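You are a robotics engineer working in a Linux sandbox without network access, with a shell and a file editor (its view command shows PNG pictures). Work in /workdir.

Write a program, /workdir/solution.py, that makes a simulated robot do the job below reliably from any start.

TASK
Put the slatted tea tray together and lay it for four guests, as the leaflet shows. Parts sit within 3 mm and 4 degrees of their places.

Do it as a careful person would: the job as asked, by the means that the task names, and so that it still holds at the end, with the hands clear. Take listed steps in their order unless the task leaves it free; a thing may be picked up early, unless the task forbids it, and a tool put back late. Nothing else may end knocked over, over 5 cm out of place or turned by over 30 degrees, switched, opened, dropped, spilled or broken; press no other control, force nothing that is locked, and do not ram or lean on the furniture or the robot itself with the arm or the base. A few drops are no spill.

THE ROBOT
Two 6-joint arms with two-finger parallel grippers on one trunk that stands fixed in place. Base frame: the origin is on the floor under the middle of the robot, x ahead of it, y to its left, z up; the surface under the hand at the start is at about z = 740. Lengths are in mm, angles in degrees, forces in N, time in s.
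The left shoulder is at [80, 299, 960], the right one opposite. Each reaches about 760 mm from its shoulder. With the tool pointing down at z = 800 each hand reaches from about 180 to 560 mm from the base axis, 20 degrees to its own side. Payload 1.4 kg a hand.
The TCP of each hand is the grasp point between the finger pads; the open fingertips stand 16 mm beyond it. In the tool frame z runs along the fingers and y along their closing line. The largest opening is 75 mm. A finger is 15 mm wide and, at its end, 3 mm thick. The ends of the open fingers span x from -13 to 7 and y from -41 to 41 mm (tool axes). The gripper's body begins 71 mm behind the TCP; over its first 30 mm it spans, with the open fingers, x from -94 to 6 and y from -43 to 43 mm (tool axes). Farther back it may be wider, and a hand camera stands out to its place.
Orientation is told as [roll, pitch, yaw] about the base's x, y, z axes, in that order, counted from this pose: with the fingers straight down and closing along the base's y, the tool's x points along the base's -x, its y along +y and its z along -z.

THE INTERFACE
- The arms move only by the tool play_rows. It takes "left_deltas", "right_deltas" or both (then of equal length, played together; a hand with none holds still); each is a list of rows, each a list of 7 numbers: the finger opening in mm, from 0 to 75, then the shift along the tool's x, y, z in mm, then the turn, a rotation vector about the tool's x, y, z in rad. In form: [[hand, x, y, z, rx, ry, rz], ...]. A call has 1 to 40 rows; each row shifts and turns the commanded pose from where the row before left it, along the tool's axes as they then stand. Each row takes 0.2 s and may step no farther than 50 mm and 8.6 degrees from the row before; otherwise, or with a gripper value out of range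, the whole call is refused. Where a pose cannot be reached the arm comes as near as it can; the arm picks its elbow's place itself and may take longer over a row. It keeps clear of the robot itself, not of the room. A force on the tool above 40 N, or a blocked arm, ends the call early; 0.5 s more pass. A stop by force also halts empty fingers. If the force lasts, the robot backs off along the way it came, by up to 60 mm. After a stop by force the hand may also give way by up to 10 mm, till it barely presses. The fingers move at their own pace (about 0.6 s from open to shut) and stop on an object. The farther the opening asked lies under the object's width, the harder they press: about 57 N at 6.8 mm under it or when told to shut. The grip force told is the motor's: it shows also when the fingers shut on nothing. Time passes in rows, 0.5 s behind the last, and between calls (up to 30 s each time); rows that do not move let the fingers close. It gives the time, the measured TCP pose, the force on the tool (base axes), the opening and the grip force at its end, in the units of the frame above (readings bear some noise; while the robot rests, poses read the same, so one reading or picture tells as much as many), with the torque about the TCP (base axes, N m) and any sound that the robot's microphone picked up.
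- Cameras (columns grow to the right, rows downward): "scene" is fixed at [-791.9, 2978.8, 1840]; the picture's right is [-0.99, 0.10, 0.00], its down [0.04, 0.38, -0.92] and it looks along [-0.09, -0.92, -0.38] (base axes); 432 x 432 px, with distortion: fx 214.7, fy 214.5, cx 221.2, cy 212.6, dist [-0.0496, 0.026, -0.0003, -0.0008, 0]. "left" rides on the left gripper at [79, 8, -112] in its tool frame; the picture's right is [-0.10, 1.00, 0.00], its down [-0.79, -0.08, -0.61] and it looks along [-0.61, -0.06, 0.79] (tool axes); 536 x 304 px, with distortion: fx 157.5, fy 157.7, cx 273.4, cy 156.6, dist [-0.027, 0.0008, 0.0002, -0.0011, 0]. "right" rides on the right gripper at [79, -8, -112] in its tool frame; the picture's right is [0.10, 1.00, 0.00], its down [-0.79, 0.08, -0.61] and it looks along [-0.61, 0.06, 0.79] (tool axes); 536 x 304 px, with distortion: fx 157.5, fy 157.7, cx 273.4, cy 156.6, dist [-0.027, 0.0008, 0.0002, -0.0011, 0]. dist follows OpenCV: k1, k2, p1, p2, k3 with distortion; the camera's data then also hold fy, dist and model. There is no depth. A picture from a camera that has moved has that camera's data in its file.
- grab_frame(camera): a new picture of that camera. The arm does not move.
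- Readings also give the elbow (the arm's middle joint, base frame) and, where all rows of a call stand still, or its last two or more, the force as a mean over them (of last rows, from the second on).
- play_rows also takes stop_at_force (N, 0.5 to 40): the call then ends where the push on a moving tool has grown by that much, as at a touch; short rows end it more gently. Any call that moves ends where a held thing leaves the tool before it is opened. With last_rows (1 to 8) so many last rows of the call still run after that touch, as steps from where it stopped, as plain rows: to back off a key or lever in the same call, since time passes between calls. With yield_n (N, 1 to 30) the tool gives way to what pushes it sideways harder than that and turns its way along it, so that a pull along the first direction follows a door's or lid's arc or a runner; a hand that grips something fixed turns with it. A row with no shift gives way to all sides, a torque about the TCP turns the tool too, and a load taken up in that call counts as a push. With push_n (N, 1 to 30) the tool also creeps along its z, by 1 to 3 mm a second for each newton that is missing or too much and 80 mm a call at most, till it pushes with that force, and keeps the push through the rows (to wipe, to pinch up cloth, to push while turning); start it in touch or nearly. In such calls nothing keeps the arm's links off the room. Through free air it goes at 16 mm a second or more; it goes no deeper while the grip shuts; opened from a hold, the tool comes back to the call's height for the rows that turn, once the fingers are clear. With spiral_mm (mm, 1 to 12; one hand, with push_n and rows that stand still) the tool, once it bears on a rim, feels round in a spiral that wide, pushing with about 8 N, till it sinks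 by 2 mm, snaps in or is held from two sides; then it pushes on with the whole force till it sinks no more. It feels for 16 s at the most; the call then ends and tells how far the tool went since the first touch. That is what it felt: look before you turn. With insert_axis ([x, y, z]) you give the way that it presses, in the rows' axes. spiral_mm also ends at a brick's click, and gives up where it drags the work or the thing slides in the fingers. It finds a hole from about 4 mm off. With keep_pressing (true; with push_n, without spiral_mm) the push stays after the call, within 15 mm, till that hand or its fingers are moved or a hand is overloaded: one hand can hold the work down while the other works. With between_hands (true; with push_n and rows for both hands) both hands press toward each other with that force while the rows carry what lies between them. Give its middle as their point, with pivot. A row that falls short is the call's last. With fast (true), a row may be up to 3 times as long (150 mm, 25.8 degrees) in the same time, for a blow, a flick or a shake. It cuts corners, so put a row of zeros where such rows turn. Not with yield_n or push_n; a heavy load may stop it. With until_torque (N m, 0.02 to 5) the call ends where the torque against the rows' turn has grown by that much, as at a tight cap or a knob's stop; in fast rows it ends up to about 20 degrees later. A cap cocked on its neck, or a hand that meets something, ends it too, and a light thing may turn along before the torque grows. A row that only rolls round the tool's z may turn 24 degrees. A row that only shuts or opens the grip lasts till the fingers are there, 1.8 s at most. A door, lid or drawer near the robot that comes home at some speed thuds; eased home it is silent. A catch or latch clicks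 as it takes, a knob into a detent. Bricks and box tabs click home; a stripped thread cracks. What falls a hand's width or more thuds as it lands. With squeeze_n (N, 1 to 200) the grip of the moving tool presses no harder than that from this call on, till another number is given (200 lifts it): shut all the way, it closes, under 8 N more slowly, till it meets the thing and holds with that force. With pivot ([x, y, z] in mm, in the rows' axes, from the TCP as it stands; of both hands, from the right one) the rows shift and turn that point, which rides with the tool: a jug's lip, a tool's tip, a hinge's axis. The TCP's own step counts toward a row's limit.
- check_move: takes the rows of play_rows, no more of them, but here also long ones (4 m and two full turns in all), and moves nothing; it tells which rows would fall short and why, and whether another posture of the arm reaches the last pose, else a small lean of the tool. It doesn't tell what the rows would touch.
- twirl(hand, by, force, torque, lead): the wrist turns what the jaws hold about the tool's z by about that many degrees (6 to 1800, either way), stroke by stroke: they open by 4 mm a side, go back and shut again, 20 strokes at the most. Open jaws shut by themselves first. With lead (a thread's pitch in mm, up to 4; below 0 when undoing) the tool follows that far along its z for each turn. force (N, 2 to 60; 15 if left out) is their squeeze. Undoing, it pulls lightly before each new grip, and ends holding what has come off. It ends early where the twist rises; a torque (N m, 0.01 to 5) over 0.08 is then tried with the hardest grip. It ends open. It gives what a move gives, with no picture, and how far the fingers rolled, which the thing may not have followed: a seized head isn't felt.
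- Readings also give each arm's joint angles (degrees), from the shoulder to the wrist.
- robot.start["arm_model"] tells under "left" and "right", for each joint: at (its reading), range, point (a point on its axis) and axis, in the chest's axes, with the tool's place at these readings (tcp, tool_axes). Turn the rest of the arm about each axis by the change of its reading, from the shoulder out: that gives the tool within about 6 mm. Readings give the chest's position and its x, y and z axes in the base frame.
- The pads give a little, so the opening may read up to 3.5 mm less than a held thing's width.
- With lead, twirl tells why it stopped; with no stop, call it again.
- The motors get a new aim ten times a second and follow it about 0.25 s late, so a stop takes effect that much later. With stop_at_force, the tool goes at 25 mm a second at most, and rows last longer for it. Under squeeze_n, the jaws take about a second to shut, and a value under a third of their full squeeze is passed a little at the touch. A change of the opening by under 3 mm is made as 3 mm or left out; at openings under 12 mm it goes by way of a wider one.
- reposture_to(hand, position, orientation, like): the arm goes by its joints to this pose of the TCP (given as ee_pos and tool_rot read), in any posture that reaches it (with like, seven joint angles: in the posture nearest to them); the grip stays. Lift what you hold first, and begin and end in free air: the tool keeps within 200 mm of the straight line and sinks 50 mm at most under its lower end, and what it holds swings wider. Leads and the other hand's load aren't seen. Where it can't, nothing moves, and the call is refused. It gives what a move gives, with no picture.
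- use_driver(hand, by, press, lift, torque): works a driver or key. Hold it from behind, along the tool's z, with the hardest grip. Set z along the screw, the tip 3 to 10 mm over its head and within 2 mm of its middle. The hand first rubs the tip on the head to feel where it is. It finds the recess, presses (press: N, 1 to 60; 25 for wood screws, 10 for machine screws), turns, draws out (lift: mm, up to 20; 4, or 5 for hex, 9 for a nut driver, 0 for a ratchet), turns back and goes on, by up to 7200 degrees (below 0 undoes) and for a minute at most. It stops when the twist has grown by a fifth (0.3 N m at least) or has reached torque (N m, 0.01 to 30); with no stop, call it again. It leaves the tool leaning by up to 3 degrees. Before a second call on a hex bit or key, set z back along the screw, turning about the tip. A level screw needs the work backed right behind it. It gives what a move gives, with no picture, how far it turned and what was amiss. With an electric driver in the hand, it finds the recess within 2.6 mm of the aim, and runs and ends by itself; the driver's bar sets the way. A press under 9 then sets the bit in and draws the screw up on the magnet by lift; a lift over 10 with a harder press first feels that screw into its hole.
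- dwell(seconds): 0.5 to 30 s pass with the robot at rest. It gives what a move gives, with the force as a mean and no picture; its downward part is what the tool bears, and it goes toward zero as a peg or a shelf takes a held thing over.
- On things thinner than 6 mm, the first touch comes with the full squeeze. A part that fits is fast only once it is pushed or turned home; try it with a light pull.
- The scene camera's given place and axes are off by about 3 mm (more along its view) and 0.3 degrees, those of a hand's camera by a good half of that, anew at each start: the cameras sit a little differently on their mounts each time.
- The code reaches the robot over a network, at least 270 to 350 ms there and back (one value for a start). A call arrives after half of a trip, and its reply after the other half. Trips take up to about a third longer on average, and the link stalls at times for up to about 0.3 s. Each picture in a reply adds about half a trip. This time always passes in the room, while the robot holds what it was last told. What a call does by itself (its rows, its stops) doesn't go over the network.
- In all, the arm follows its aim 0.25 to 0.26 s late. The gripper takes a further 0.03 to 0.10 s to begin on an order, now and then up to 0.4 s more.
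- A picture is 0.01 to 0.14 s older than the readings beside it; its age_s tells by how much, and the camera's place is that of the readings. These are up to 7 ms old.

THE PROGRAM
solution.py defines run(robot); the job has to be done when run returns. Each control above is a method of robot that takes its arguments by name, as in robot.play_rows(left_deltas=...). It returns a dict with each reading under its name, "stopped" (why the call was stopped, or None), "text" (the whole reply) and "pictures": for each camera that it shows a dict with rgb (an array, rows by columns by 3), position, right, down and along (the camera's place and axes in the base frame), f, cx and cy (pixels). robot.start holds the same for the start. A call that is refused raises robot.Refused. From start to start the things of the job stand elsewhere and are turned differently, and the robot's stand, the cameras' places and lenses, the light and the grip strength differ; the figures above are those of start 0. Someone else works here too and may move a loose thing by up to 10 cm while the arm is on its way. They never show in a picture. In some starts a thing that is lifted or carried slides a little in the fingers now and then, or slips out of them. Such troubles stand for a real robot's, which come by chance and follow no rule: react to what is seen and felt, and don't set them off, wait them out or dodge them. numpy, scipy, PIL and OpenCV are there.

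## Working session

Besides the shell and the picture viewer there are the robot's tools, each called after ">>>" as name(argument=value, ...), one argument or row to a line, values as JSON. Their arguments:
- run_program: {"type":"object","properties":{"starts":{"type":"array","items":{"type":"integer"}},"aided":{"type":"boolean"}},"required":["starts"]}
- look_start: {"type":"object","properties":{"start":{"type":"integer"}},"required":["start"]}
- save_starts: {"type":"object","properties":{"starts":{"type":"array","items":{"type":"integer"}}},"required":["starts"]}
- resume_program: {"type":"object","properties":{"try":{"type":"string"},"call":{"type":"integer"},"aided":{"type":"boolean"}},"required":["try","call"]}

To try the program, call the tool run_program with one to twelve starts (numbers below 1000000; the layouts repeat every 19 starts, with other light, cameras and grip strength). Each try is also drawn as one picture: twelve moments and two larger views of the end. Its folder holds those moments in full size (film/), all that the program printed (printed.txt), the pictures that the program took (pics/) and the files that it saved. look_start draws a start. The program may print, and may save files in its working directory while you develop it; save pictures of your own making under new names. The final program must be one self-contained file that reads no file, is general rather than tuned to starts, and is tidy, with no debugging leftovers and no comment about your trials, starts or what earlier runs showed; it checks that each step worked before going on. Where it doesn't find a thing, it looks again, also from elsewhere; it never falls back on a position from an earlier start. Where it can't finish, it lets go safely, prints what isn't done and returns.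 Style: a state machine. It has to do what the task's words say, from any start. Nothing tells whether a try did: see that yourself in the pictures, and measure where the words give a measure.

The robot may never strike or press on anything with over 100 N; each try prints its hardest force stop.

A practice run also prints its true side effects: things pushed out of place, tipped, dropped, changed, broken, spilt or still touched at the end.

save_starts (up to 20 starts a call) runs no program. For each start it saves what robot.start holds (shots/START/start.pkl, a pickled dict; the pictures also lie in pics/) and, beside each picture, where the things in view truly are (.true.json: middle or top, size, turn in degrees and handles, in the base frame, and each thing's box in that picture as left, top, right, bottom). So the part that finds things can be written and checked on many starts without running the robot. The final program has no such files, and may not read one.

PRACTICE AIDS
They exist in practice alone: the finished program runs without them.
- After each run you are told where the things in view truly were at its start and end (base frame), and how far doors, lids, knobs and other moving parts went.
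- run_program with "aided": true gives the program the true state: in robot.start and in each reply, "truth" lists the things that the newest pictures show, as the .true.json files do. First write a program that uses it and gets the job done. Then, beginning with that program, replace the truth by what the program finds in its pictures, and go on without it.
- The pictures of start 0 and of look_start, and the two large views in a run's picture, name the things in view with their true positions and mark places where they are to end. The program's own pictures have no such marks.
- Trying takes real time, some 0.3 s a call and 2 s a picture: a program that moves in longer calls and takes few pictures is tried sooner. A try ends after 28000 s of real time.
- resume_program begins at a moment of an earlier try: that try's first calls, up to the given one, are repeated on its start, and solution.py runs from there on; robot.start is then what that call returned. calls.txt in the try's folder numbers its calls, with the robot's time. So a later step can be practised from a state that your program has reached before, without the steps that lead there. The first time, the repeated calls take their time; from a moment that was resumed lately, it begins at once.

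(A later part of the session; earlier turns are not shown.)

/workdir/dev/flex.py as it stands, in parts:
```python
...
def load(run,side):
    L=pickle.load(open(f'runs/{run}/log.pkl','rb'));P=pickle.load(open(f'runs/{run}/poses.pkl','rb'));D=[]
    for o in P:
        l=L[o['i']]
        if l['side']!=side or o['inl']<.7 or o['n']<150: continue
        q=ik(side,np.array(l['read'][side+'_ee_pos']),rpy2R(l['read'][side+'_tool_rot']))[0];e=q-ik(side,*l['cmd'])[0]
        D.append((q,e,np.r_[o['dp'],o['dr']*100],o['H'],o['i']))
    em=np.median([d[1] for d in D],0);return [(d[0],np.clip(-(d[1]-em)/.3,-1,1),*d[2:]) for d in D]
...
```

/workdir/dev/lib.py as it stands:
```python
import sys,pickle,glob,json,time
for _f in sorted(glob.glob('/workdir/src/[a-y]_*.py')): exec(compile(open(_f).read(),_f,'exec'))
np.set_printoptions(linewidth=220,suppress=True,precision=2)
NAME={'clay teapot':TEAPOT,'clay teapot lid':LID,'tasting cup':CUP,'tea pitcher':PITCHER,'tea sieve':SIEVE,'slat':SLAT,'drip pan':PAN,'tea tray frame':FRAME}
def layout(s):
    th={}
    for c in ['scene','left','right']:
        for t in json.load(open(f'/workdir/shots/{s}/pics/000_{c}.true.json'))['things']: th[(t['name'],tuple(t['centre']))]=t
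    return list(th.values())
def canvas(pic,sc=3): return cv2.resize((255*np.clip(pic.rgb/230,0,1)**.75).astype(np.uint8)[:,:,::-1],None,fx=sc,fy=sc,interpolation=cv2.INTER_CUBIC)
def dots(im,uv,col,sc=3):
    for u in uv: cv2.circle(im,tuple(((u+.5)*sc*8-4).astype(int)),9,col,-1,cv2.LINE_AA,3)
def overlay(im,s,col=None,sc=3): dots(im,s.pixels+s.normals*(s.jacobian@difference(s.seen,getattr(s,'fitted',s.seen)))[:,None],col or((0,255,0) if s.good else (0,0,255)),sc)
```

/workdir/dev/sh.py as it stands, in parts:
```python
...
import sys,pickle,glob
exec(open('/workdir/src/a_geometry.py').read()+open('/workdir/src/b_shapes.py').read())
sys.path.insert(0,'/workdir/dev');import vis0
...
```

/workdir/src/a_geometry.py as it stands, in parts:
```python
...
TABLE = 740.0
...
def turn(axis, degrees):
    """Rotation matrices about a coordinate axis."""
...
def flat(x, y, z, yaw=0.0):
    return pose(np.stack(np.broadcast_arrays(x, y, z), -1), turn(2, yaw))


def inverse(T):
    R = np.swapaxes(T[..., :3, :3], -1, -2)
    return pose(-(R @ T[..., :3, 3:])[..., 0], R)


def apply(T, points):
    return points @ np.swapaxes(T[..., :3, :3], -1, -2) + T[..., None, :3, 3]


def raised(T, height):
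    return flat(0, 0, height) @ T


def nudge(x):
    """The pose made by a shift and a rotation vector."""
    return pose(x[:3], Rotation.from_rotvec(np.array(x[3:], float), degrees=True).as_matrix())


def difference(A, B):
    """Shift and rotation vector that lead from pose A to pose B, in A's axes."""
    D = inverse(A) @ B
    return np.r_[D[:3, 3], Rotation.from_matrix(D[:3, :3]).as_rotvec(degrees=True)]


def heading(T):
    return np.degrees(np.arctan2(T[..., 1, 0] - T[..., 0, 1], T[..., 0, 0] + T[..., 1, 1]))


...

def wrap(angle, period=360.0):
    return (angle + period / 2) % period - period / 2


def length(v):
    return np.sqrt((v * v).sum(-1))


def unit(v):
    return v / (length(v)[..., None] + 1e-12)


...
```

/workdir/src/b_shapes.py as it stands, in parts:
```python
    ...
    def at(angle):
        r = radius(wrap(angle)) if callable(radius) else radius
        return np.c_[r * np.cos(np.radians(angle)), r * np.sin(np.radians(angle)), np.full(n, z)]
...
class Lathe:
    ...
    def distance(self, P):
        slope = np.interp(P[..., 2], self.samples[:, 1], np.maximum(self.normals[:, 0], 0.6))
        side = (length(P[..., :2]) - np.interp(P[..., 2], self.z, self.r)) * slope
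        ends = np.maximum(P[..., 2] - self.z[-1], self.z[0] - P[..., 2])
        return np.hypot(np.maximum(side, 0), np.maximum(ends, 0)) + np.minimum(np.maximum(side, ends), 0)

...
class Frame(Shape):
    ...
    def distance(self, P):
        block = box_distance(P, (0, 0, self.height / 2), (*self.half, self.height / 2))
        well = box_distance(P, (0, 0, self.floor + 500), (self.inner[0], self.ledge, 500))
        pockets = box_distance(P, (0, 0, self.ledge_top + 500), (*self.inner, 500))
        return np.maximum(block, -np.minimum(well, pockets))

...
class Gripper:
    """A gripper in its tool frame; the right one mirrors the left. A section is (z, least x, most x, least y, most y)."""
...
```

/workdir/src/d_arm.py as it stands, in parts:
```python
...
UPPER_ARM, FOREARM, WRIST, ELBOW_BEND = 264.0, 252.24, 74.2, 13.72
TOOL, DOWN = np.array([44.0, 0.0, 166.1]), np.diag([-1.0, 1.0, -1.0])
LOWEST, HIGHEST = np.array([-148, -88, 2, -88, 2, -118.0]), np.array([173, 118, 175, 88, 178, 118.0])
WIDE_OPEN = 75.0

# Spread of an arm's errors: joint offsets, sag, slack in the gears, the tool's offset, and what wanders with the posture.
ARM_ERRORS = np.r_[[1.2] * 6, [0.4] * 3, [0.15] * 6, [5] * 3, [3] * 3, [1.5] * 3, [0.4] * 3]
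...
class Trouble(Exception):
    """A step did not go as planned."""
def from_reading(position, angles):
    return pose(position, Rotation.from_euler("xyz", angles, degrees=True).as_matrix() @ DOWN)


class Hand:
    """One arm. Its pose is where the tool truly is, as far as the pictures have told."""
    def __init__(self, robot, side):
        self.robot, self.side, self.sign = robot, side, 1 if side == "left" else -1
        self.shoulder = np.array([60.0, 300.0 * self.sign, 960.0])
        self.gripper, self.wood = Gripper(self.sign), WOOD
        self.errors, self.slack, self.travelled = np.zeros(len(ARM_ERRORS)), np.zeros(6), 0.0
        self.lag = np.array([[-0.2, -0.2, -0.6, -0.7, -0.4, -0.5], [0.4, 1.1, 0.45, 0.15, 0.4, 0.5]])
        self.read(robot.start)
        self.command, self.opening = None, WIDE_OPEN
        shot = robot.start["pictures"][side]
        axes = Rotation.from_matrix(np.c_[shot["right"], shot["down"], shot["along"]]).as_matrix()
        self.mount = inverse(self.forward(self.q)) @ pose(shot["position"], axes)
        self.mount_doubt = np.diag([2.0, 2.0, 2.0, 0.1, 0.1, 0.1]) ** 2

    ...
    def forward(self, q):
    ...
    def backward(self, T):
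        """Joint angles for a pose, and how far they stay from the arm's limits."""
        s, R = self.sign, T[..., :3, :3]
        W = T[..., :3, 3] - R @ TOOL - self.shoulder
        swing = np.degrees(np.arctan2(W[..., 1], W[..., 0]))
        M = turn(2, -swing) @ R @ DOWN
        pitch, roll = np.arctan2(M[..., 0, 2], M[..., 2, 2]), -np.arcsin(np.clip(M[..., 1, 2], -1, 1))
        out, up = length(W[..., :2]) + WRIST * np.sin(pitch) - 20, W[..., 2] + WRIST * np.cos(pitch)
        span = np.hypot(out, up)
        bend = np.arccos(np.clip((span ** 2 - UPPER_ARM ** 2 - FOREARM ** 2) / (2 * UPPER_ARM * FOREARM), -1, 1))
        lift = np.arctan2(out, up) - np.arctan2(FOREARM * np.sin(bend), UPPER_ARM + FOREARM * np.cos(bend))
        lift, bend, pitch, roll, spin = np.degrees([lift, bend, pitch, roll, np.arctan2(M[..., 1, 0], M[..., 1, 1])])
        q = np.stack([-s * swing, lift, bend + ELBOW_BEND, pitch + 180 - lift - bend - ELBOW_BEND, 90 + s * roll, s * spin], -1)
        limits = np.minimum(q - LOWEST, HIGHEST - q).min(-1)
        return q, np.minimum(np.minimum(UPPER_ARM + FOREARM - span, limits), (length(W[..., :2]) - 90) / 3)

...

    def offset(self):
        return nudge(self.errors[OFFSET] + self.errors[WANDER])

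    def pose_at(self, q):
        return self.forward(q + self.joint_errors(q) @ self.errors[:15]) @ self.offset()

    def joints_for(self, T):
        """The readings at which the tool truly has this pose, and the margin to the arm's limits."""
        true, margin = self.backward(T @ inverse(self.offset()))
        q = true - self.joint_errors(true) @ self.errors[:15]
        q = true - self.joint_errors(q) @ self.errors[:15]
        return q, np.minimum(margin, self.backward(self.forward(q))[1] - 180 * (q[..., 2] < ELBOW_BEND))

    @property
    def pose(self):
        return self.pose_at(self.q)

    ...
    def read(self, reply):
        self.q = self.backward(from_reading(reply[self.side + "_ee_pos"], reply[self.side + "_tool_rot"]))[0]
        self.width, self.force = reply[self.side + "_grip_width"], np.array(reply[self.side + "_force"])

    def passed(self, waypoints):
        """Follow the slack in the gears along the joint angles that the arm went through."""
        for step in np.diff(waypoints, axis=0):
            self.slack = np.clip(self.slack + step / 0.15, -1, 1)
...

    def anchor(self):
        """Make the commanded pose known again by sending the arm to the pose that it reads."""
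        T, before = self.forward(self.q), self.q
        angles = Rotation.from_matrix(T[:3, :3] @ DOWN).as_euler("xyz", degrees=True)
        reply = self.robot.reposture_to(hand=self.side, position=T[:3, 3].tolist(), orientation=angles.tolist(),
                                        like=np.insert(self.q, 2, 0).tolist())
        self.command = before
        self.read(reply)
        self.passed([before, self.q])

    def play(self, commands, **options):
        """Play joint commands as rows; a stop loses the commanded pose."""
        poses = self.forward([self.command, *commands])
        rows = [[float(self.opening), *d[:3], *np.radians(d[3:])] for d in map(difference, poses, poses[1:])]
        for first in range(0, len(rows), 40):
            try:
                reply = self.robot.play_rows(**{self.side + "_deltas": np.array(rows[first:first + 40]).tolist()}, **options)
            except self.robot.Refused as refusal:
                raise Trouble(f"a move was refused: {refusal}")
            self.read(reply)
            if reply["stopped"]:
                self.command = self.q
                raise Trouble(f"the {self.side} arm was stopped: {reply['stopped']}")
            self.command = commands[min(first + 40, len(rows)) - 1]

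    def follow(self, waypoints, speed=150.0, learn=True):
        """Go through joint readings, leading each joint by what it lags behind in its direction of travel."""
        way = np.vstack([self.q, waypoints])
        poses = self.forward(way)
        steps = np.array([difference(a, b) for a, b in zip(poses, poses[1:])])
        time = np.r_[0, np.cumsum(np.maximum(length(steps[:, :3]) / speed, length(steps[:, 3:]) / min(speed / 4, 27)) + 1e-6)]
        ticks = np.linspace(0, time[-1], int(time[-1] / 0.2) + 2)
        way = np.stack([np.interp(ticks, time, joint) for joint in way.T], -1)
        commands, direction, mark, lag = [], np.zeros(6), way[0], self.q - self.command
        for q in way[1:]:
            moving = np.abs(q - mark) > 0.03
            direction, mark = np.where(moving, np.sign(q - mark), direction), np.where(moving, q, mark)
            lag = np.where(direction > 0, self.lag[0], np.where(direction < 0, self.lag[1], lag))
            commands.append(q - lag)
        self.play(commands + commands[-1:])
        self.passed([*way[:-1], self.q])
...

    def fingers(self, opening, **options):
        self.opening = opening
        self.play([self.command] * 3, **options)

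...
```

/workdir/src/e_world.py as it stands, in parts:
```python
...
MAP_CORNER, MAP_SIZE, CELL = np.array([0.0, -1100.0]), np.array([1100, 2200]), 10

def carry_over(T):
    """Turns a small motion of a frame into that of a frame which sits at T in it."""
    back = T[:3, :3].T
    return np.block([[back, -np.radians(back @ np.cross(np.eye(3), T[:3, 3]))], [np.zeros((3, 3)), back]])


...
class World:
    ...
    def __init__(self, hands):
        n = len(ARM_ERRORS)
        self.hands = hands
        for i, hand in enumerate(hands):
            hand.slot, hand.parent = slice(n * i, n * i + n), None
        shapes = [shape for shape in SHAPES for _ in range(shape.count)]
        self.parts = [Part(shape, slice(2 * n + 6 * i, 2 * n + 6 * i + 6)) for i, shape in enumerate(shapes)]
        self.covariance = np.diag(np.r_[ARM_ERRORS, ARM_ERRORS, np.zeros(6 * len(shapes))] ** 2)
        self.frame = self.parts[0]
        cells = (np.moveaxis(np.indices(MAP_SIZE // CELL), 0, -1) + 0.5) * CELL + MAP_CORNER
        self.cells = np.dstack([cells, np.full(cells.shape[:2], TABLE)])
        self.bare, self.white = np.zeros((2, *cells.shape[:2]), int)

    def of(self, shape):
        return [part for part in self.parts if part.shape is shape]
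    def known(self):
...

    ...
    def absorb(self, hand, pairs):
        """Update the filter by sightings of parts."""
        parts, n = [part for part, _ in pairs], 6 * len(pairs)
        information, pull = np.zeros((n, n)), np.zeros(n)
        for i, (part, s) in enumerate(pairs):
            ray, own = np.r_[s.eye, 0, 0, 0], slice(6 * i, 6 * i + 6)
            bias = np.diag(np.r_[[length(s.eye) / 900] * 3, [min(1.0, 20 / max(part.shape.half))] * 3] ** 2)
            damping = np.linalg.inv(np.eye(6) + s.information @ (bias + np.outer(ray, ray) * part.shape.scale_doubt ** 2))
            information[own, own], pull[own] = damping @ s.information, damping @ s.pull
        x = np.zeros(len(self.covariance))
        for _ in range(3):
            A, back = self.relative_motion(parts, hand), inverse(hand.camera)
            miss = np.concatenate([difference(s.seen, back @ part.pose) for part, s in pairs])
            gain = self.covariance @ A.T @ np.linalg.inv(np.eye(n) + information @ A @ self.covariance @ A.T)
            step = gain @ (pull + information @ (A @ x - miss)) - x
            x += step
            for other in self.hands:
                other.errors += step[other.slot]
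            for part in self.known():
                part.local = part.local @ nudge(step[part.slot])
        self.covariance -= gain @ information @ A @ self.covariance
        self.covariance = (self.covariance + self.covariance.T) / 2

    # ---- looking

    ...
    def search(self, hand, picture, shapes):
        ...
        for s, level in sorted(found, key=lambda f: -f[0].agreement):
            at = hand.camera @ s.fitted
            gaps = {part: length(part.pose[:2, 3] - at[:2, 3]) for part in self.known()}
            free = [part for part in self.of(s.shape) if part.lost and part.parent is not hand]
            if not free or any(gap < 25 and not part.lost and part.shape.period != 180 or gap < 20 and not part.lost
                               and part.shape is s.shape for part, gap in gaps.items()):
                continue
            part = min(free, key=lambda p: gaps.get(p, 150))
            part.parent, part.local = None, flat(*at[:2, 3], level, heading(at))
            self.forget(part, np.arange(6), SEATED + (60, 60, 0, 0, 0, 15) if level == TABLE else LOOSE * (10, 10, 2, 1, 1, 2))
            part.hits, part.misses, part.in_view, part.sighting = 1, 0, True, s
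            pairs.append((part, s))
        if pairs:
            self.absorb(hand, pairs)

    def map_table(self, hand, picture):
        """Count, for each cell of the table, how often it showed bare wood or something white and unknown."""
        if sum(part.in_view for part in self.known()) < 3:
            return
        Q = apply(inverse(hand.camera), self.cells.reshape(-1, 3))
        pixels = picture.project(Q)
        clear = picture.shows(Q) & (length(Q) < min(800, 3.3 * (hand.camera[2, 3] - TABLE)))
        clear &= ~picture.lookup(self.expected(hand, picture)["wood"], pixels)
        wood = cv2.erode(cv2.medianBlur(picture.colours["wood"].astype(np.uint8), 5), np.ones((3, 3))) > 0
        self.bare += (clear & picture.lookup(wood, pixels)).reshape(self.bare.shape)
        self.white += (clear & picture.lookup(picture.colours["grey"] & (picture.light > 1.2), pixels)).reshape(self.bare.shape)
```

```bash
cd /workdir; python3 - <<'E'
import sys;sys.path.insert(0,'dev')
from lib import *
L=pickle.load(open('runs/010_start7/log.pkl','rb'))
class F: start=pickle.load(open('shots/7/start.pkl','rb'))
h=Hand(F,'left')
J=np.array([np.delete(l[5]['left_joint angles'],2) for l in L]);Q=np.array([l[4] for l in L]);C=np.array([l[3] for l in L])
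print('angles - ik',(J-Q).mean(0),(J-Q).std(0))
E=np.array([l[5]['left_elbow'] for l in L]);q2=np.degrees(np.arcsin((np.hypot(E[:,0]-60,E[:,1]-300)-20)/264));print('elbow q2',(q2-Q[:,1]).std(),(q2-J[:,1]).std())
for t in ('B8','down8','down3'):
  print(t)
  for l in L:
    if l[0]==t: print(l[4]-l[3],difference(h.forward(l[3]),h.forward(l[4])),l[5]['left_force'])
E
```

```text
angles - ik [ 0.    0.    0.04 -0.04 -0.   -0.  ] [0.03 0.05 0.06 0.05 0.04 0.05]
elbow q2 0.08538039131039289 0.07504373683808663
B8
[ 0.06 -0.82  0.05  0.05 -0.22 -0.17] [-0.78 -0.8  -4.5   0.13 -0.75  0.24] [0.1, 0.5, 1.8]
[-0.21 -0.49 -0.54  0.39 -0.28 -0.36] [-1.9   0.95 -4.93  0.19 -0.67  0.16] [0.3, 1.8, 1.6]
[-0.13 -0.43 -0.61  0.38 -0.23 -0.48] [-2.29  0.71 -4.85  0.14 -0.69  0.36] [-1.1, 0.6, 1.3]
[-0.14 -1.09  0.04 -0.12 -0.35 -0.2 ] [-1.83  0.14 -5.97  0.2  -1.2   0.08] [0.3, -0.4, 2.1]
[-0.13 -1.32  0.23  0.02 -0.25 -0.4 ] [-0.42  0.36 -6.67  0.11 -1.09  0.28] [0.4, 0.5, 1.5]
[-0.09 -0.79 -0.09 -0.03 -0.09 -0.45] [-1.68  0.81 -4.85 -0.03 -0.91  0.37] [-2.4, -0.5, 1.4]
[-0.33 -0.7  -0.38  0.22 -0.53 -0.55] [-2.06  1.17 -5.5   0.41 -0.92  0.22] [0.1, -0.1, 2.3]
[-0.16 -0.97  0.28 -0.16 -0.26 -0.2 ] [-0.47  0.38 -4.43  0.15 -0.88  0.05] [1.1, 0.9, 1.4]
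[-0.07 -1.01  0.04  0.02 -0.36 -0.49] [-1.31 -0.14 -5.66  0.23 -0.99  0.43] [0.2, 0.6, 1.8]
[-0.22 -1.11  0.27 -0.31 -0.44 -0.62] [-1.3   0.63 -5.11  0.29 -1.19  0.42] [0.7, 0.5, 1.7]
[ 0.06 -0.63 -0.25  0.35 -0.18 -0.38] [-0.89 -0.57 -4.68  0.11 -0.55  0.45] [-0.4, 0.4, 1.5]
[-0.03 -0.94  0.12 -0.21 -0.24 -0.49] [-1.59 -0.02 -4.77  0.11 -1.05  0.48] [0.0, 0.6, 1.0]
[-0.03 -1.02  0.05 -0.13 -0.32 -0.15] [-1.78 -0.44 -5.52  0.18 -1.13  0.13] [-0.1, 1.3, 2.0]
[ 0.02 -0.78 -0.3   0.36 -0.19 -0.19] [-1.28 -0.4  -5.74  0.1  -0.74  0.21] [1.2, 0.3, 0.7]
down8
[-0.09 -0.86  0.04  0.07 -0.34 -0.3 ] [-0.95 -0.13 -4.8   0.24 -0.8   0.22] [1.0, 0.8, 2.5]
[-0.1  -0.66 -0.4   0.34 -0.26 -0.2 ] [-1.89  0.28 -5.37  0.16 -0.74  0.1 ] [0.2, 0.4, 1.9]
[-0.09 -0.85 -0.06 -0.   -0.48 -0.48] [-1.85 -0.3  -5.05  0.36 -0.97  0.4 ] [-0.2, 1.0, 1.9]
[-0.09 -0.7  -0.41  0.41 -0.28 -0.3 ] [-1.69  0.19 -5.64  0.2  -0.72  0.21] [0.8, 0.9, 0.8]
[-0.19 -0.56 -0.33  0.26 -0.44 -0.26] [-1.66  0.19 -4.46  0.37 -0.67  0.08] [0.9, 0.0, 2.4]
[-0.19 -0.81 -0.39  0.39 -0.6  -0.63] [-1.92  0.1  -6.22  0.48 -0.88  0.45] [0.1, 0.9, 1.6]
[-0.05 -0.96 -0.04  0.11 -0.34 -0.17] [-1.4  -0.4  -5.65  0.22 -0.93  0.12] [0.5, -0.3, 1.4]
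[-0.09 -0.57 -0.74  0.57 -0.55 -0.44] [-2.8  -0.4  -6.18  0.45 -0.81  0.36] [0.7, -0.2, 0.8]
[-0.01 -0.77 -0.59  0.65 -0.29 -0.23] [-1.93 -0.39 -6.86  0.19 -0.74  0.23] [0.4, -0.5, 1.9]
[ 0.04 -1.04 -0.32  0.61 -0.34 -0.22] [-1.09 -0.96 -7.45  0.25 -0.79  0.27] [-0.1, 0.8, 1.8]
[-0.05 -1.05 -0.7   0.79 -0.41 -0.26] [-2.31 -0.39 -8.91  0.28 -1.    0.21] [0.3, 0.6, 2.3]
[-0.15 -0.93 -0.79  0.93 -0.42 -0.4 ] [-2.07  0.17 -8.66  0.32 -0.83  0.26] [-0.4, 1.1, 1.2]
[-0.06 -1.1  -0.6   1.02 -0.28 -0.14] [-0.92 -0.22 -9.09  0.19 -0.71  0.08] [-2.3, 0.4, 1.6]
[ 0.08 -0.8  -0.86  0.92 -0.2   0.01] [-2.4  -0.89 -8.16  0.11 -0.76  0.08] [1.5, -0.4, 1.7]
down3
[-0.18 -0.67 -0.31  0.23 -0.3  -0.62] [-1.79  0.96 -5.02  0.2  -0.78  0.44] [-1.0, -0.2, 1.3]
[-0.09 -0.55 -0.37  0.22 -0.23 -0.46] [-2.06  0.51 -4.52  0.14 -0.72  0.37] [0.4, 0.7, 0.4]
[-0.24 -0.71 -0.15 -0.01 -0.56 -0.47] [-2.05  0.37 -4.57  0.45 -0.94  0.24] [-0.5, 0.6, 2.2]
[-0.42 -0.51 -0.54  0.25 -0.53 -0.43] [-2.64  1.59 -4.92  0.43 -0.86  0.02] [-0.1, 0.2, 2.0]
[ 0.01 -0.49 -0.61  0.5  -0.27 -0.46] [-2.21 -0.22 -5.2   0.19 -0.63  0.47] [1.1, -0.3, 1.6]
[-0.26 -0.85  0.16 -0.05 -0.31 -0.62] [-0.62  1.16 -4.26  0.21 -0.78  0.37] [0.3, 1.6, 1.4]
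[-0.24 -0.43 -0.26  0.1  -0.48 -0.43] [-1.72  0.57 -3.39  0.4  -0.65  0.2 ] [-2.8, -0.3, 0.5]
[-0.03 -0.79  0.02 -0.18 -0.34 -0.31] [-1.99 -0.37 -4.22  0.22 -0.98  0.29] [-1.1, 0.8, 1.9]
[-0.13 -0.62  0.11 -0.2  -0.4  -0.16] [-1.28 -0.16 -3.01  0.32 -0.75  0.05] [0.7, -0.2, 2.2]
[-0.15 -0.7   0.22 -0.42 -0.38 -0.24] [-1.69  0.1  -2.9   0.26 -0.94  0.12] [2.6, 0.3, 1.2]
[-0.12 -0.89  0.51 -0.52 -0.31 -0.21] [-0.77  0.07 -2.92  0.19 -0.93  0.09] [0.3, 0.6, 1.9]
[-0.06 -0.83  0.12 -0.06 -0.38 -0.41] [-1.06 -0.38 -4.25  0.28 -0.82  0.37] [-0.2, -0.2, 1.7]
[ 0.01 -0.63  0.22 -0.48 -0.34 -0.02] [-1.97 -0.83 -2.44  0.24 -0.92  0.04] [-0.1, 0.0, 1.3]
[-0.16 -0.64  0.03 -0.16 -0.37 -0.15] [-1.56  0.16 -3.41  0.27 -0.82 -0.  ] [0.6, 0.5, 2.5]
```

```bash
cd /workdir
python3 - <<'E'
p='/workdir/src/d_arm.py';s=open(p).read()
a=s.index('    def anchor(self):');b=s.index('    def fingers(self')
s=s[:a]+'''    def anchor(self):
        """Make the commanded pose known again by sending the arm to the pose that it reads."""
        T, before = self.forward(self.q), self.q
        position, angles = T[:3, 3].round(1), Rotation.from_matrix(T[:3, :3] @ DOWN).as_euler("xyz", degrees=True).round(1)
        try:
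            self.read(self.robot.reposture_to(hand=self.side, position=position.tolist(), orientation=angles.tolist(),
                                              like=np.insert(self.q, 2, 0).tolist()))
        except self.robot.Refused:
            pass
        self.aim, self.command = from_reading(position, angles), before
        self.passed([before, self.q])

    def rows(self, commands):
        """Rows that lead through joint commands, rounded as the robot rounds them."""
        for T in self.forward(commands):
            step = difference(self.aim, T)
            for left in range(int(max(length(step[:3]) / 45, length(step[3:]) / 8)) + 1, 0, -1):
                step = difference(self.aim, T) / left
                shift, twist = step[:3].round(1), np.radians(step[3:]).round(3)
                self.aim = self.aim @ nudge(np.r_[shift, np.degrees(twist)])
                yield [float(self.opening), *shift.tolist(), *twist.tolist()]

    def play(self, commands, **options):
        """Play joint commands; a stop loses the commanded pose."""
        rows = list(self.rows(commands))
        self.command = commands[-1]
        for first in range(0, len(rows), 40):
            try:
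                reply = self.robot.play_rows(**{self.side + "_deltas": rows[first:first + 40]}, **options)
                self.read(reply)
                stopped = reply["stopped"]
            except self.robot.Refused as refusal:
                stopped = refusal
            if stopped:
                self.anchor()
                raise Trouble(f"the {self.side} arm was stopped: {stopped}")

    def follow(self, waypoints, speed=150.0, learn=True):
        """Go through joint readings, leading each joint by what it lags behind in its direction of travel."""
        way = np.vstack([self.q, waypoints])
        poses = self.forward(way)
        steps = np.array([difference(a, b) for a, b in zip(poses, poses[1:])])
        time = np.r_[0, np.cumsum(np.maximum(length(steps[:, :3]) / speed, length(steps[:, 3:]) / min(speed / 4, 30)) + 1e-6)]
        ticks = np.linspace(0, time[-1], int(time[-1] / 0.2) + 2)
        way = np.stack([np.interp(ticks, time, joint) for joint in way.T], -1)
        commands, direction, mark, lag = [], np.zeros(6), way[0], self.q - self.command
        for q in way[1:]:
            moving = np.abs(q - mark) > 0.05
            direction, mark = np.where(moving, np.sign(q - mark), direction), np.where(moving, q, mark)
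            lag = np.where(direction == 0, lag, self.bias - direction * self.friction)
            commands.append(q - lag)
        self.play(commands + commands[-1:])
        self.passed([*way[:-1], self.q])
        if learn:
            surprise = (self.q - way[-1]).clip(-1, 1) * (direction != 0)
            self.bias += np.where(np.abs(way - way[0]).max(0) > 5, 0.5, 0.4) * surprise
            self.friction = (self.friction - 0.2 * surprise * direction).clip(0.4 * FRICTION, 1.8 * FRICTION)

    def shift(self, T, speed=50.0, learn=True):
        """Move the tool straight to a pose near by."""
        here = self.pose
        step = difference(here, T)
        self.follow([self.joints_for(here @ nudge(step * share))[0] for share in (0.25, 0.5, 0.75, 1)], speed, learn)

    def rise(self, height, speed=70.0):
        self.shift(raised(self.pose, height), speed)

    def fingers(self'''+s[b+len('    def fingers(self'):]
s=s.replace('''        self.lag = np.array([[-0.2, -0.2, -0.6, -0.7, -0.4, -0.5], [0.4, 1.1, 0.45, 0.15, 0.4, 0.5]])
''','''        self.bias, self.friction = np.zeros(6), FRICTION.copy()
''')
s=s.replace('''        self.command, self.opening = None, WIDE_OPEN
''','''        self.aim, self.command, self.opening = self.forward(self.q), self.q, WIDE_OPEN
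''')
s=s.replace('''WIDE_OPEN = 75.0
''','''WIDE_OPEN = 75.0
FRICTION = np.array([0.25, 0.75, 0.4, 0.35, 0.35, 0.4])
''')
s=s.replace('''        bend = np.arccos(np.clip((span ** 2 - UPPER_ARM ** 2 - FOREARM ** 2) / (2 * UPPER_ARM * FOREARM), -1, 1))
''','''        bend = np.arccos(np.clip((span ** 2 - UPPER_ARM ** 2 - FOREARM ** 2) / (2 * UPPER_ARM * FOREARM), -1, 0.99))
''')
s=s.replace('''        """Joint angles for a pose, and how far they stay from the arm's limits."""''','''        """Joint angles for a pose, or for the nearest one if it is too far, and their margin to the arm's limits."""''')
s=s.replace('''        return q, np.minimum(margin, self.backward(self.forward(q))[1] - 180 * (q[..., 2] < ELBOW_BEND))
''','''        return q, np.minimum(margin, self.backward(self.forward(q))[1])
''')
s=s.replace('''    def offset(self):
''','''    def offset(self):
''')
open(p,'w').write(s)
E
cat > src/f_planner.py <<'E'

# ----------------------------------------------------------------------------------------------------------- planner

GRID = 2
FINGERTIP = 16.0
TILTS = (-30, -20, -10, 0, 10, 20, 30, 38, 45, 50)
ALL_ROUND = np.arange(0, 360, 15)
STAGING_COST = 30.0
LEAFLET_HEIGHT = 270.0
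TRUNK = ((168, 400, 895), (130, 380, 1030))


class Grips:
    """The ways to hold a shape, as tool poses in its axes; those of one kind differ only by the shape's symmetry.

    The pads touch the shape at the height `contact`, `depth` above the fingertips. Lifted by `entry` they are clear of it.
    """

    def __init__(self, shape, width, opening, contact, depth, squeeze, headings, offsets=(0,)):
        self.width, self.opening, self.release, self.squeeze = width, opening, width + (2 if shape is SLAT else 9), squeeze
        self.entry = shape.height - contact + depth + 7
        yaw, tilt, offset = (grid.ravel() for grid in np.meshgrid(headings, TILTS, offsets))
        dip = np.maximum(0, depth * np.cos(np.radians(tilt)) + 5.5 * np.abs(np.sin(np.radians(tilt))) - depth)
        poses = flat(0, 0, contact + dip, yaw) @ flat(offset, 0, 0) @ pose(R=turn(1, -tilt) @ DOWN) @ flat(0, 0, depth - FINGERTIP)
        cloud = np.vstack([Gripper(sign).cloud(width + 9) for sign in (-1, 1)])
        fits = np.array([shape.distance(apply(T, cloud)).min() > 2 for T in poses])
        self.poses, self.cost = poses[fits], (0.35 * np.abs(tilt) + 0.008 * tilt ** 2 + 0.25 * np.abs(offset))[fits]
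        kinds = np.c_[yaw % (shape.period or 1), tilt, offset][fits]
        self.kind = np.unique(kinds, axis=0, return_inverse=True)[1].ravel()

    def best_of_kind(self, costs):
        best = np.full(self.kind.max() + 1, np.inf)
        np.minimum.at(best, self.kind, costs)
        return best[self.kind]


GRIPS = {PAN: Grips(PAN, 6, 30, 17, 8, 45, (0, 180)),
         SLAT: Grips(SLAT, 30, 46, 10, 6, 40, (90, 270), (-50, -25, 0, 25, 50)),
         TEAPOT: Grips(TEAPOT, 57, 75, 20, 10, 25, ALL_ROUND[np.abs(wrap(ALL_ROUND, 180)) < 50]),
         PITCHER: Grips(PITCHER, 56, 75, 22, 10, 25, ALL_ROUND[np.abs(wrap(ALL_ROUND, 180)) < 65]),
         SIEVE: Grips(SIEVE, 58, 75, 24.5, 8, 15, ALL_ROUND),
         LID: Grips(LID, 12, 34, 23.5, 6, 18, ALL_ROUND),
         CUP: Grips(CUP, 47.5, 75, 30.5, 11, 16, ALL_ROUND)}


def sole(shape):
    """A sparse grid over the shape's footprint."""
    return np.unique(((shape.skin / 8).round() * 8).clip(shape.skin.min(0), shape.skin.max(0)) * (1, 1, 0), axis=0)


def symmetries(shape):
    return flat(0, 0, 0, np.arange(0, 360, shape.period or 10))


class Planner:
    """Chooses grips and routes over a height map of the table, from which the part in question is left out."""

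    def __init__(self, world, part=None):
        self.world, self.part = world, part
        top = np.full(MAP_SIZE // GRID, TABLE, np.float32)
        for other in world.known():
            if other is not part and (part is None or other.parent is not part) and not isinstance(other.parent, Hand):
                skin = apply(other.pose, other.shape.skin)
                np.maximum.at(top, self.cells(skin, GRID), skin[:, 2])
        fixed = cv2.resize(world.leaflet() * np.float32(LEAFLET_HEIGHT), top.shape[::-1], interpolation=cv2.INTER_NEAREST) + TABLE
        for x, y, z in TRUNK:
            rows, columns = self.cells(np.array([(x, -y), (x, y)]), GRID)
            fixed[:rows[0], columns[0]:columns[1]] = z
        self.tops = {margin: np.maximum(fixed, cv2.dilate(top, cv2.getStructuringElement(cv2.MORPH_ELLIPSE, (margin + 1,) * 2)))
                     for margin in (0, 4, 10, 20)}

    @staticmethod
    def cells(points, size):
        return tuple(np.moveaxis(((points[..., :2] - MAP_CORNER) / size).astype(int).clip(0, MAP_SIZE // size - 1), -1, 0))

    def depths(self, points, *margins):
        """How deep the points reach under the things on the table, when these are grown sideways by each margin."""
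        cells = self.cells(points, GRID)
        return [(self.tops[margin][cells] - points[..., 2]).max(-1) for margin in margins]

    def reach_costs(self, hand, tools):
        margin = np.minimum(hand.joints_for(tools)[1], hand.joints_for(raised(tools, GRIPS[self.part.shape].entry + 15))[1] + 3)
        return np.where(margin > 6, 0.6 * np.maximum(0, 22 - margin), np.inf)

    def costs(self, hand, tools, opening):
        """What speaks against each tool pose: the arm's limits, and things close to the gripper."""
        costs = self.reach_costs(hand, tools)
        near = np.flatnonzero(costs < np.inf)
        cloud = hand.gripper.cloud(opening)
        tips, body = (apply(tools[near], cloud[which]) for which in (cloud[:, 2] > -12, cloud[:, 2] <= -12))
        if self.part.shape is SLAT and opening < GRIPS[SLAT].opening:
            tips[..., 2] += 10
        (touch, close, loose), (hit, beside) = self.depths(tips, 0, 4, 10), self.depths(body, 10, 20)
        costs[near] += np.where((touch > 0) | (hit > -3), np.inf, 25 * (close > 0) + 6 * (loose > 0) + 12 * (hit > -10) + 5 * (beside > -10))
        return costs

    def pick_opening(self):
        grips = GRIPS[self.part.shape]
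        in_pocket = self.part.shape is SLAT and TABLE + FRAME.ledge_top - 8 < self.part.pose[2, 3] < TABLE + FRAME.height - 3
        return grips.release + 1 if in_pocket else grips.opening

    def pick_costs(self, hand, at, opening):
        grips = GRIPS[self.part.shape]
        return self.costs(hand, at @ grips.poses, opening) + grips.cost

    def place_costs(self, hand, at):
        """For each grip, the cost of the best way to set the part down at a pose with it."""
        grips = GRIPS[self.part.shape]
        return grips.best_of_kind(self.costs(hand, at @ grips.poses, grips.release))

    def plan(self, target, banned=()):
        """Returns cost, hand, grip and, unless the part can go straight to the target, a pose on the way to leave it at."""
        grips, hands, best = GRIPS[self.part.shape], self.world.hands, (np.inf, None, None, None)
        picks = {hand: self.pick_costs(hand, upright(self.part.pose), self.pick_opening()) for hand in hands}
        for hand, grip in banned:
            picks[hand][grip] += 60
        places = {hand: self.place_costs(hand, target) for hand in hands} if target is not None else {}
        for hand in places:
            costs = picks[hand] + places[hand] + grips.cost
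            best = min(best, (costs.min(), hand, costs.argmin(), None), key=lambda plan: plan[0])
        for hand in hands:
            onward = min([(costs + 2 * grips.cost).min() for costs in places.values()], default=0)
            if picks[hand].min() + STAGING_COST + onward < best[0]:
                best = min(best, self.staging(hand, picks[hand], places), key=lambda plan: plan[0])
        return best

    def free_spots(self):
        """Poses at which the part would stand on bare table, well clear of the others."""
        shape, world = self.part.shape, self.world
        x, y, z = world.cells[::3, ::3][world.work_area()[::3, ::3]].T
        spots = flat(x[:, None], y[:, None], z[:, None], np.arange(0, shape.period or 1, 30)).reshape(-1, 4, 4)
        footprint = apply(spots, sole(shape)[::1 + len(sole(shape)) // 100])
        return spots[(self.depths(footprint, 20)[0] < 1) & world.work_area()[self.cells(footprint, CELL)].all(-1)]

    def staging(self, hand, picks, places):
        """The best plan that leaves the part on the table, from where some hand can take it on to the target."""
        grips, spots, best = GRIPS[self.part.shape], self.free_spots(), (np.inf, None, None, None)
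        if not len(spots):
            return best
        rough = np.full(len(spots), np.inf)
        for k in np.argsort(picks)[:6]:
            tools = spots[:, None] @ grips.poses[grips.kind == grips.kind[k]][::1 if self.part.shape.period else 3]
            rough = np.minimum(rough, picks[k] + self.reach_costs(hand, tools).min(1))
        onward = np.full(len(spots), np.inf if places else 0)
        for other, costs in places.items():
            costs = costs + 2 * grips.cost
            for k in np.argsort(costs + 0.01 * np.cos(np.arange(len(costs))))[:6]:
                onward = np.minimum(onward, costs[k] + self.reach_costs(other, spots @ grips.poses[k]))
        rough += onward + 0.02 * length(spots[:, :2, 3] - self.part.pose[:2, 3])
        for tried, i in enumerate(np.argsort(rough)[:200]):
            if rough[i] + STAGING_COST > best[0] or tried > 25 and best[0] < np.inf:
                break
            there = picks + self.place_costs(hand, spots[i])
            onward = min([(self.pick_costs(other, spots[i], grips.opening) + costs + grips.cost).min()
                          for other, costs in places.items()], default=0)
            best = min(best, (there.min() + onward + STAGING_COST, hand, there.argmin(), spots[i]), key=lambda plan: plan[0])
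        return best

    def turn_for(self, hand, target):
        """The turn of the held part, among those that look alike, with which it is best set down; None if there is none."""
        turns = symmetries(self.part.shape)
        tools = target @ turns @ inverse(self.part.local)
        costs = self.costs(hand, tools, GRIPS[self.part.shape].release) + 0.02 * np.abs(hand.joints_for(tools)[0][:, 5])
        return turns[costs.argmin()] if costs.min() < np.inf else None

    def viewpoint(self, hand, point, height, spin=0.0):
        """The tool pose from which the camera best sees a point from about this height; None if there is none."""
        towards = np.degrees(np.arctan2(*(point - hand.shoulder)[1::-1]))
        tilt, swerve, rise = (grid.ravel() for grid in np.meshgrid(np.arange(-20, 51, 10), (-30, 0, 30), (0, 40, 80)))
        R = turn(2, towards + spin + swerve) @ turn(1, -tilt) @ DOWN
        ray = R @ unit(np.array([-0.3, 0, 1]))
        tools = pose(point + ray * ((height + rise) / ray[:, 2])[:, None] - R @ hand.mount[:3, 3], R)
        clear = self.depths(apply(tools, hand.gripper.cloud(WIDE_OPEN)), 20)[0] < -20
        costs = np.where(clear & (hand.joints_for(tools)[1] > 6), np.abs(tilt) + np.abs(swerve) + 0.5 * rise, np.inf)
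        return tools[costs.argmin()] if costs.min() < np.inf else None

    def route(self, hand, target):
        """Joint readings that lead to a tool pose: up, across as low as is safe, and down."""
        points = hand.gripper.cloud(hand.opening or hand.width)
        if self.part is not None and self.part.parent is hand:
            points = np.vstack([points, apply(self.part.local, sole(self.part.shape))])
        end, best = hand.joints_for(target)[0], (np.inf, None)
        share = np.linspace(0, 1, 3 + int(np.abs(end - hand.q).max() / 1.5 + length(target[:3, 3] - hand.pose[:3, 3]) / 30))
        direct = hand.pose_at(hand.q + share[:, None] * (end - hand.q))
        inward = unit((hand.shoulder - direct[:, :3, 3]) * (1, 1, 0)) * np.sin(np.pi * share)[:, None]
        for bow in (0, 50, -50, 110):
            base, lift = pose(bow * inward) @ direct, np.zeros(len(share))
            for _ in range(4):
                way, margin = hand.joints_for(raised(base, lift))
                lacking = self.depths(apply(hand.pose_at(way), points), 20)[0] + 18
                if lacking.max() < 3:
                    break
                lift = np.maximum(lift, lift + lacking)
                lift = np.minimum(np.maximum.accumulate(lift), np.maximum.accumulate(lift[::-1])[::-1])
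            cost = lift.max() + 0.5 * abs(bow) + 1000 * (np.minimum(way - LOWEST, HIGHEST - way).min() < 1.5)
            if lacking.max() < 12 and cost < best[0]:
                up, down = (hand.joints_for(raised(base[i], lift[i] * np.linspace(0, 1, 5)))[0] for i in (0, -1))
                best = cost, np.vstack([up[1:], way, down[::-1]])
        if best[0] >= 1000:
            raise Trouble("there is no clear way")
        return best[1]
E
python3 - <<'E'
p='/workdir/src/a_geometry.py';s=open(p).read()
s=s.replace('''def wrap(angle''','''def upright(T):
    return flat(*T[:3, 3], heading(T))


def wrap(angle''')
open(p,'w').write(s)
p='/workdir/src/e_world.py';s=open(p).read()
s=s.rstrip()+'''

    def leaflet(self):
        """The cells that the leaflet may stand on or lean over: behind the frame, white, and never seen bare."""
        if self.frame.local is None:
            return np.zeros(self.bare.shape, np.uint8)
        behind = apply(inverse(self.frame.pose), self.cells)[..., 1] > 200
        white = cv2.morphologyEx((behind & (self.white > self.bare)).astype(np.uint8), cv2.MORPH_OPEN, np.ones((3, 3)))
        return cv2.dilate(cv2.morphologyEx(white, cv2.MORPH_CLOSE, np.ones((7, 7))), np.ones((3, 3)))

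    def work_area(self):
        """The cells of bare table among the places where parts have been seen."""
        hull = np.zeros(self.bare.shape, np.uint8)
        cv2.fillConvexPoly(hull, cv2.convexHull(np.argwhere(self.occupied)[:, ::-1].astype(np.int32)), 1)
        bare = cv2.morphologyEx(((self.bare > self.white) | self.occupied).astype(np.uint8), cv2.MORPH_CLOSE, np.ones((3, 3)))
        return (cv2.dilate(hull, np.ones((7, 7))) & bare) > 0
'''
s=s.replace('''        self.bare, self.white = np.zeros((2, *cells.shape[:2]), int)
''','''        self.bare, self.white = np.zeros((2, *cells.shape[:2]), int)
        self.occupied = np.zeros(cells.shape[:2], bool)
''')
s=s.replace('''        if sum(part.in_view for part in self.known()) < 3:
            return
''','''        for part in self.known():
            if part.in_view and part.hits > 1 and part.parent is None:
                self.occupied[cells_under(apply(part.pose, part.shape.skin[::9]), CELL)] = True
        if sum(part.in_view for part in self.known()) < 3:
            return
''')
s=s.replace('''def carry_over(T):''','''def cells_under(points, size):
    return tuple(np.moveaxis(((points[..., :2] - MAP_CORNER) / size).astype(int).clip(0, MAP_SIZE // size - 1), -1, 0))


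def carry_over(T):''')
s=s.replace('''            part.parent, part.local = None, flat(*at[:2, 3], level, heading(at))
''','''            yaw = wrap(heading(at) + 90, 180) - 90 if s.shape is FRAME else heading(at)
            if abs(wrap(yaw - heading(at))) > 90:
                s.turn_round()
            part.parent, part.local = None, flat(*at[:2, 3], level, yaw)
''')
open(p,'w').write(s)
p='/workdir/src/f_planner.py';s=open(p).read()
a=s.index('    @staticmethod\n    def cells');b=s.index('    def depths')
s=(s[:a]+s[b:]).replace('self.cells(','cells_under(')
open(p,'w').write(s)
E
grep -n "turn_round" src/*.py
```

```text
src/e_world.py:251:                s.turn_round()
```

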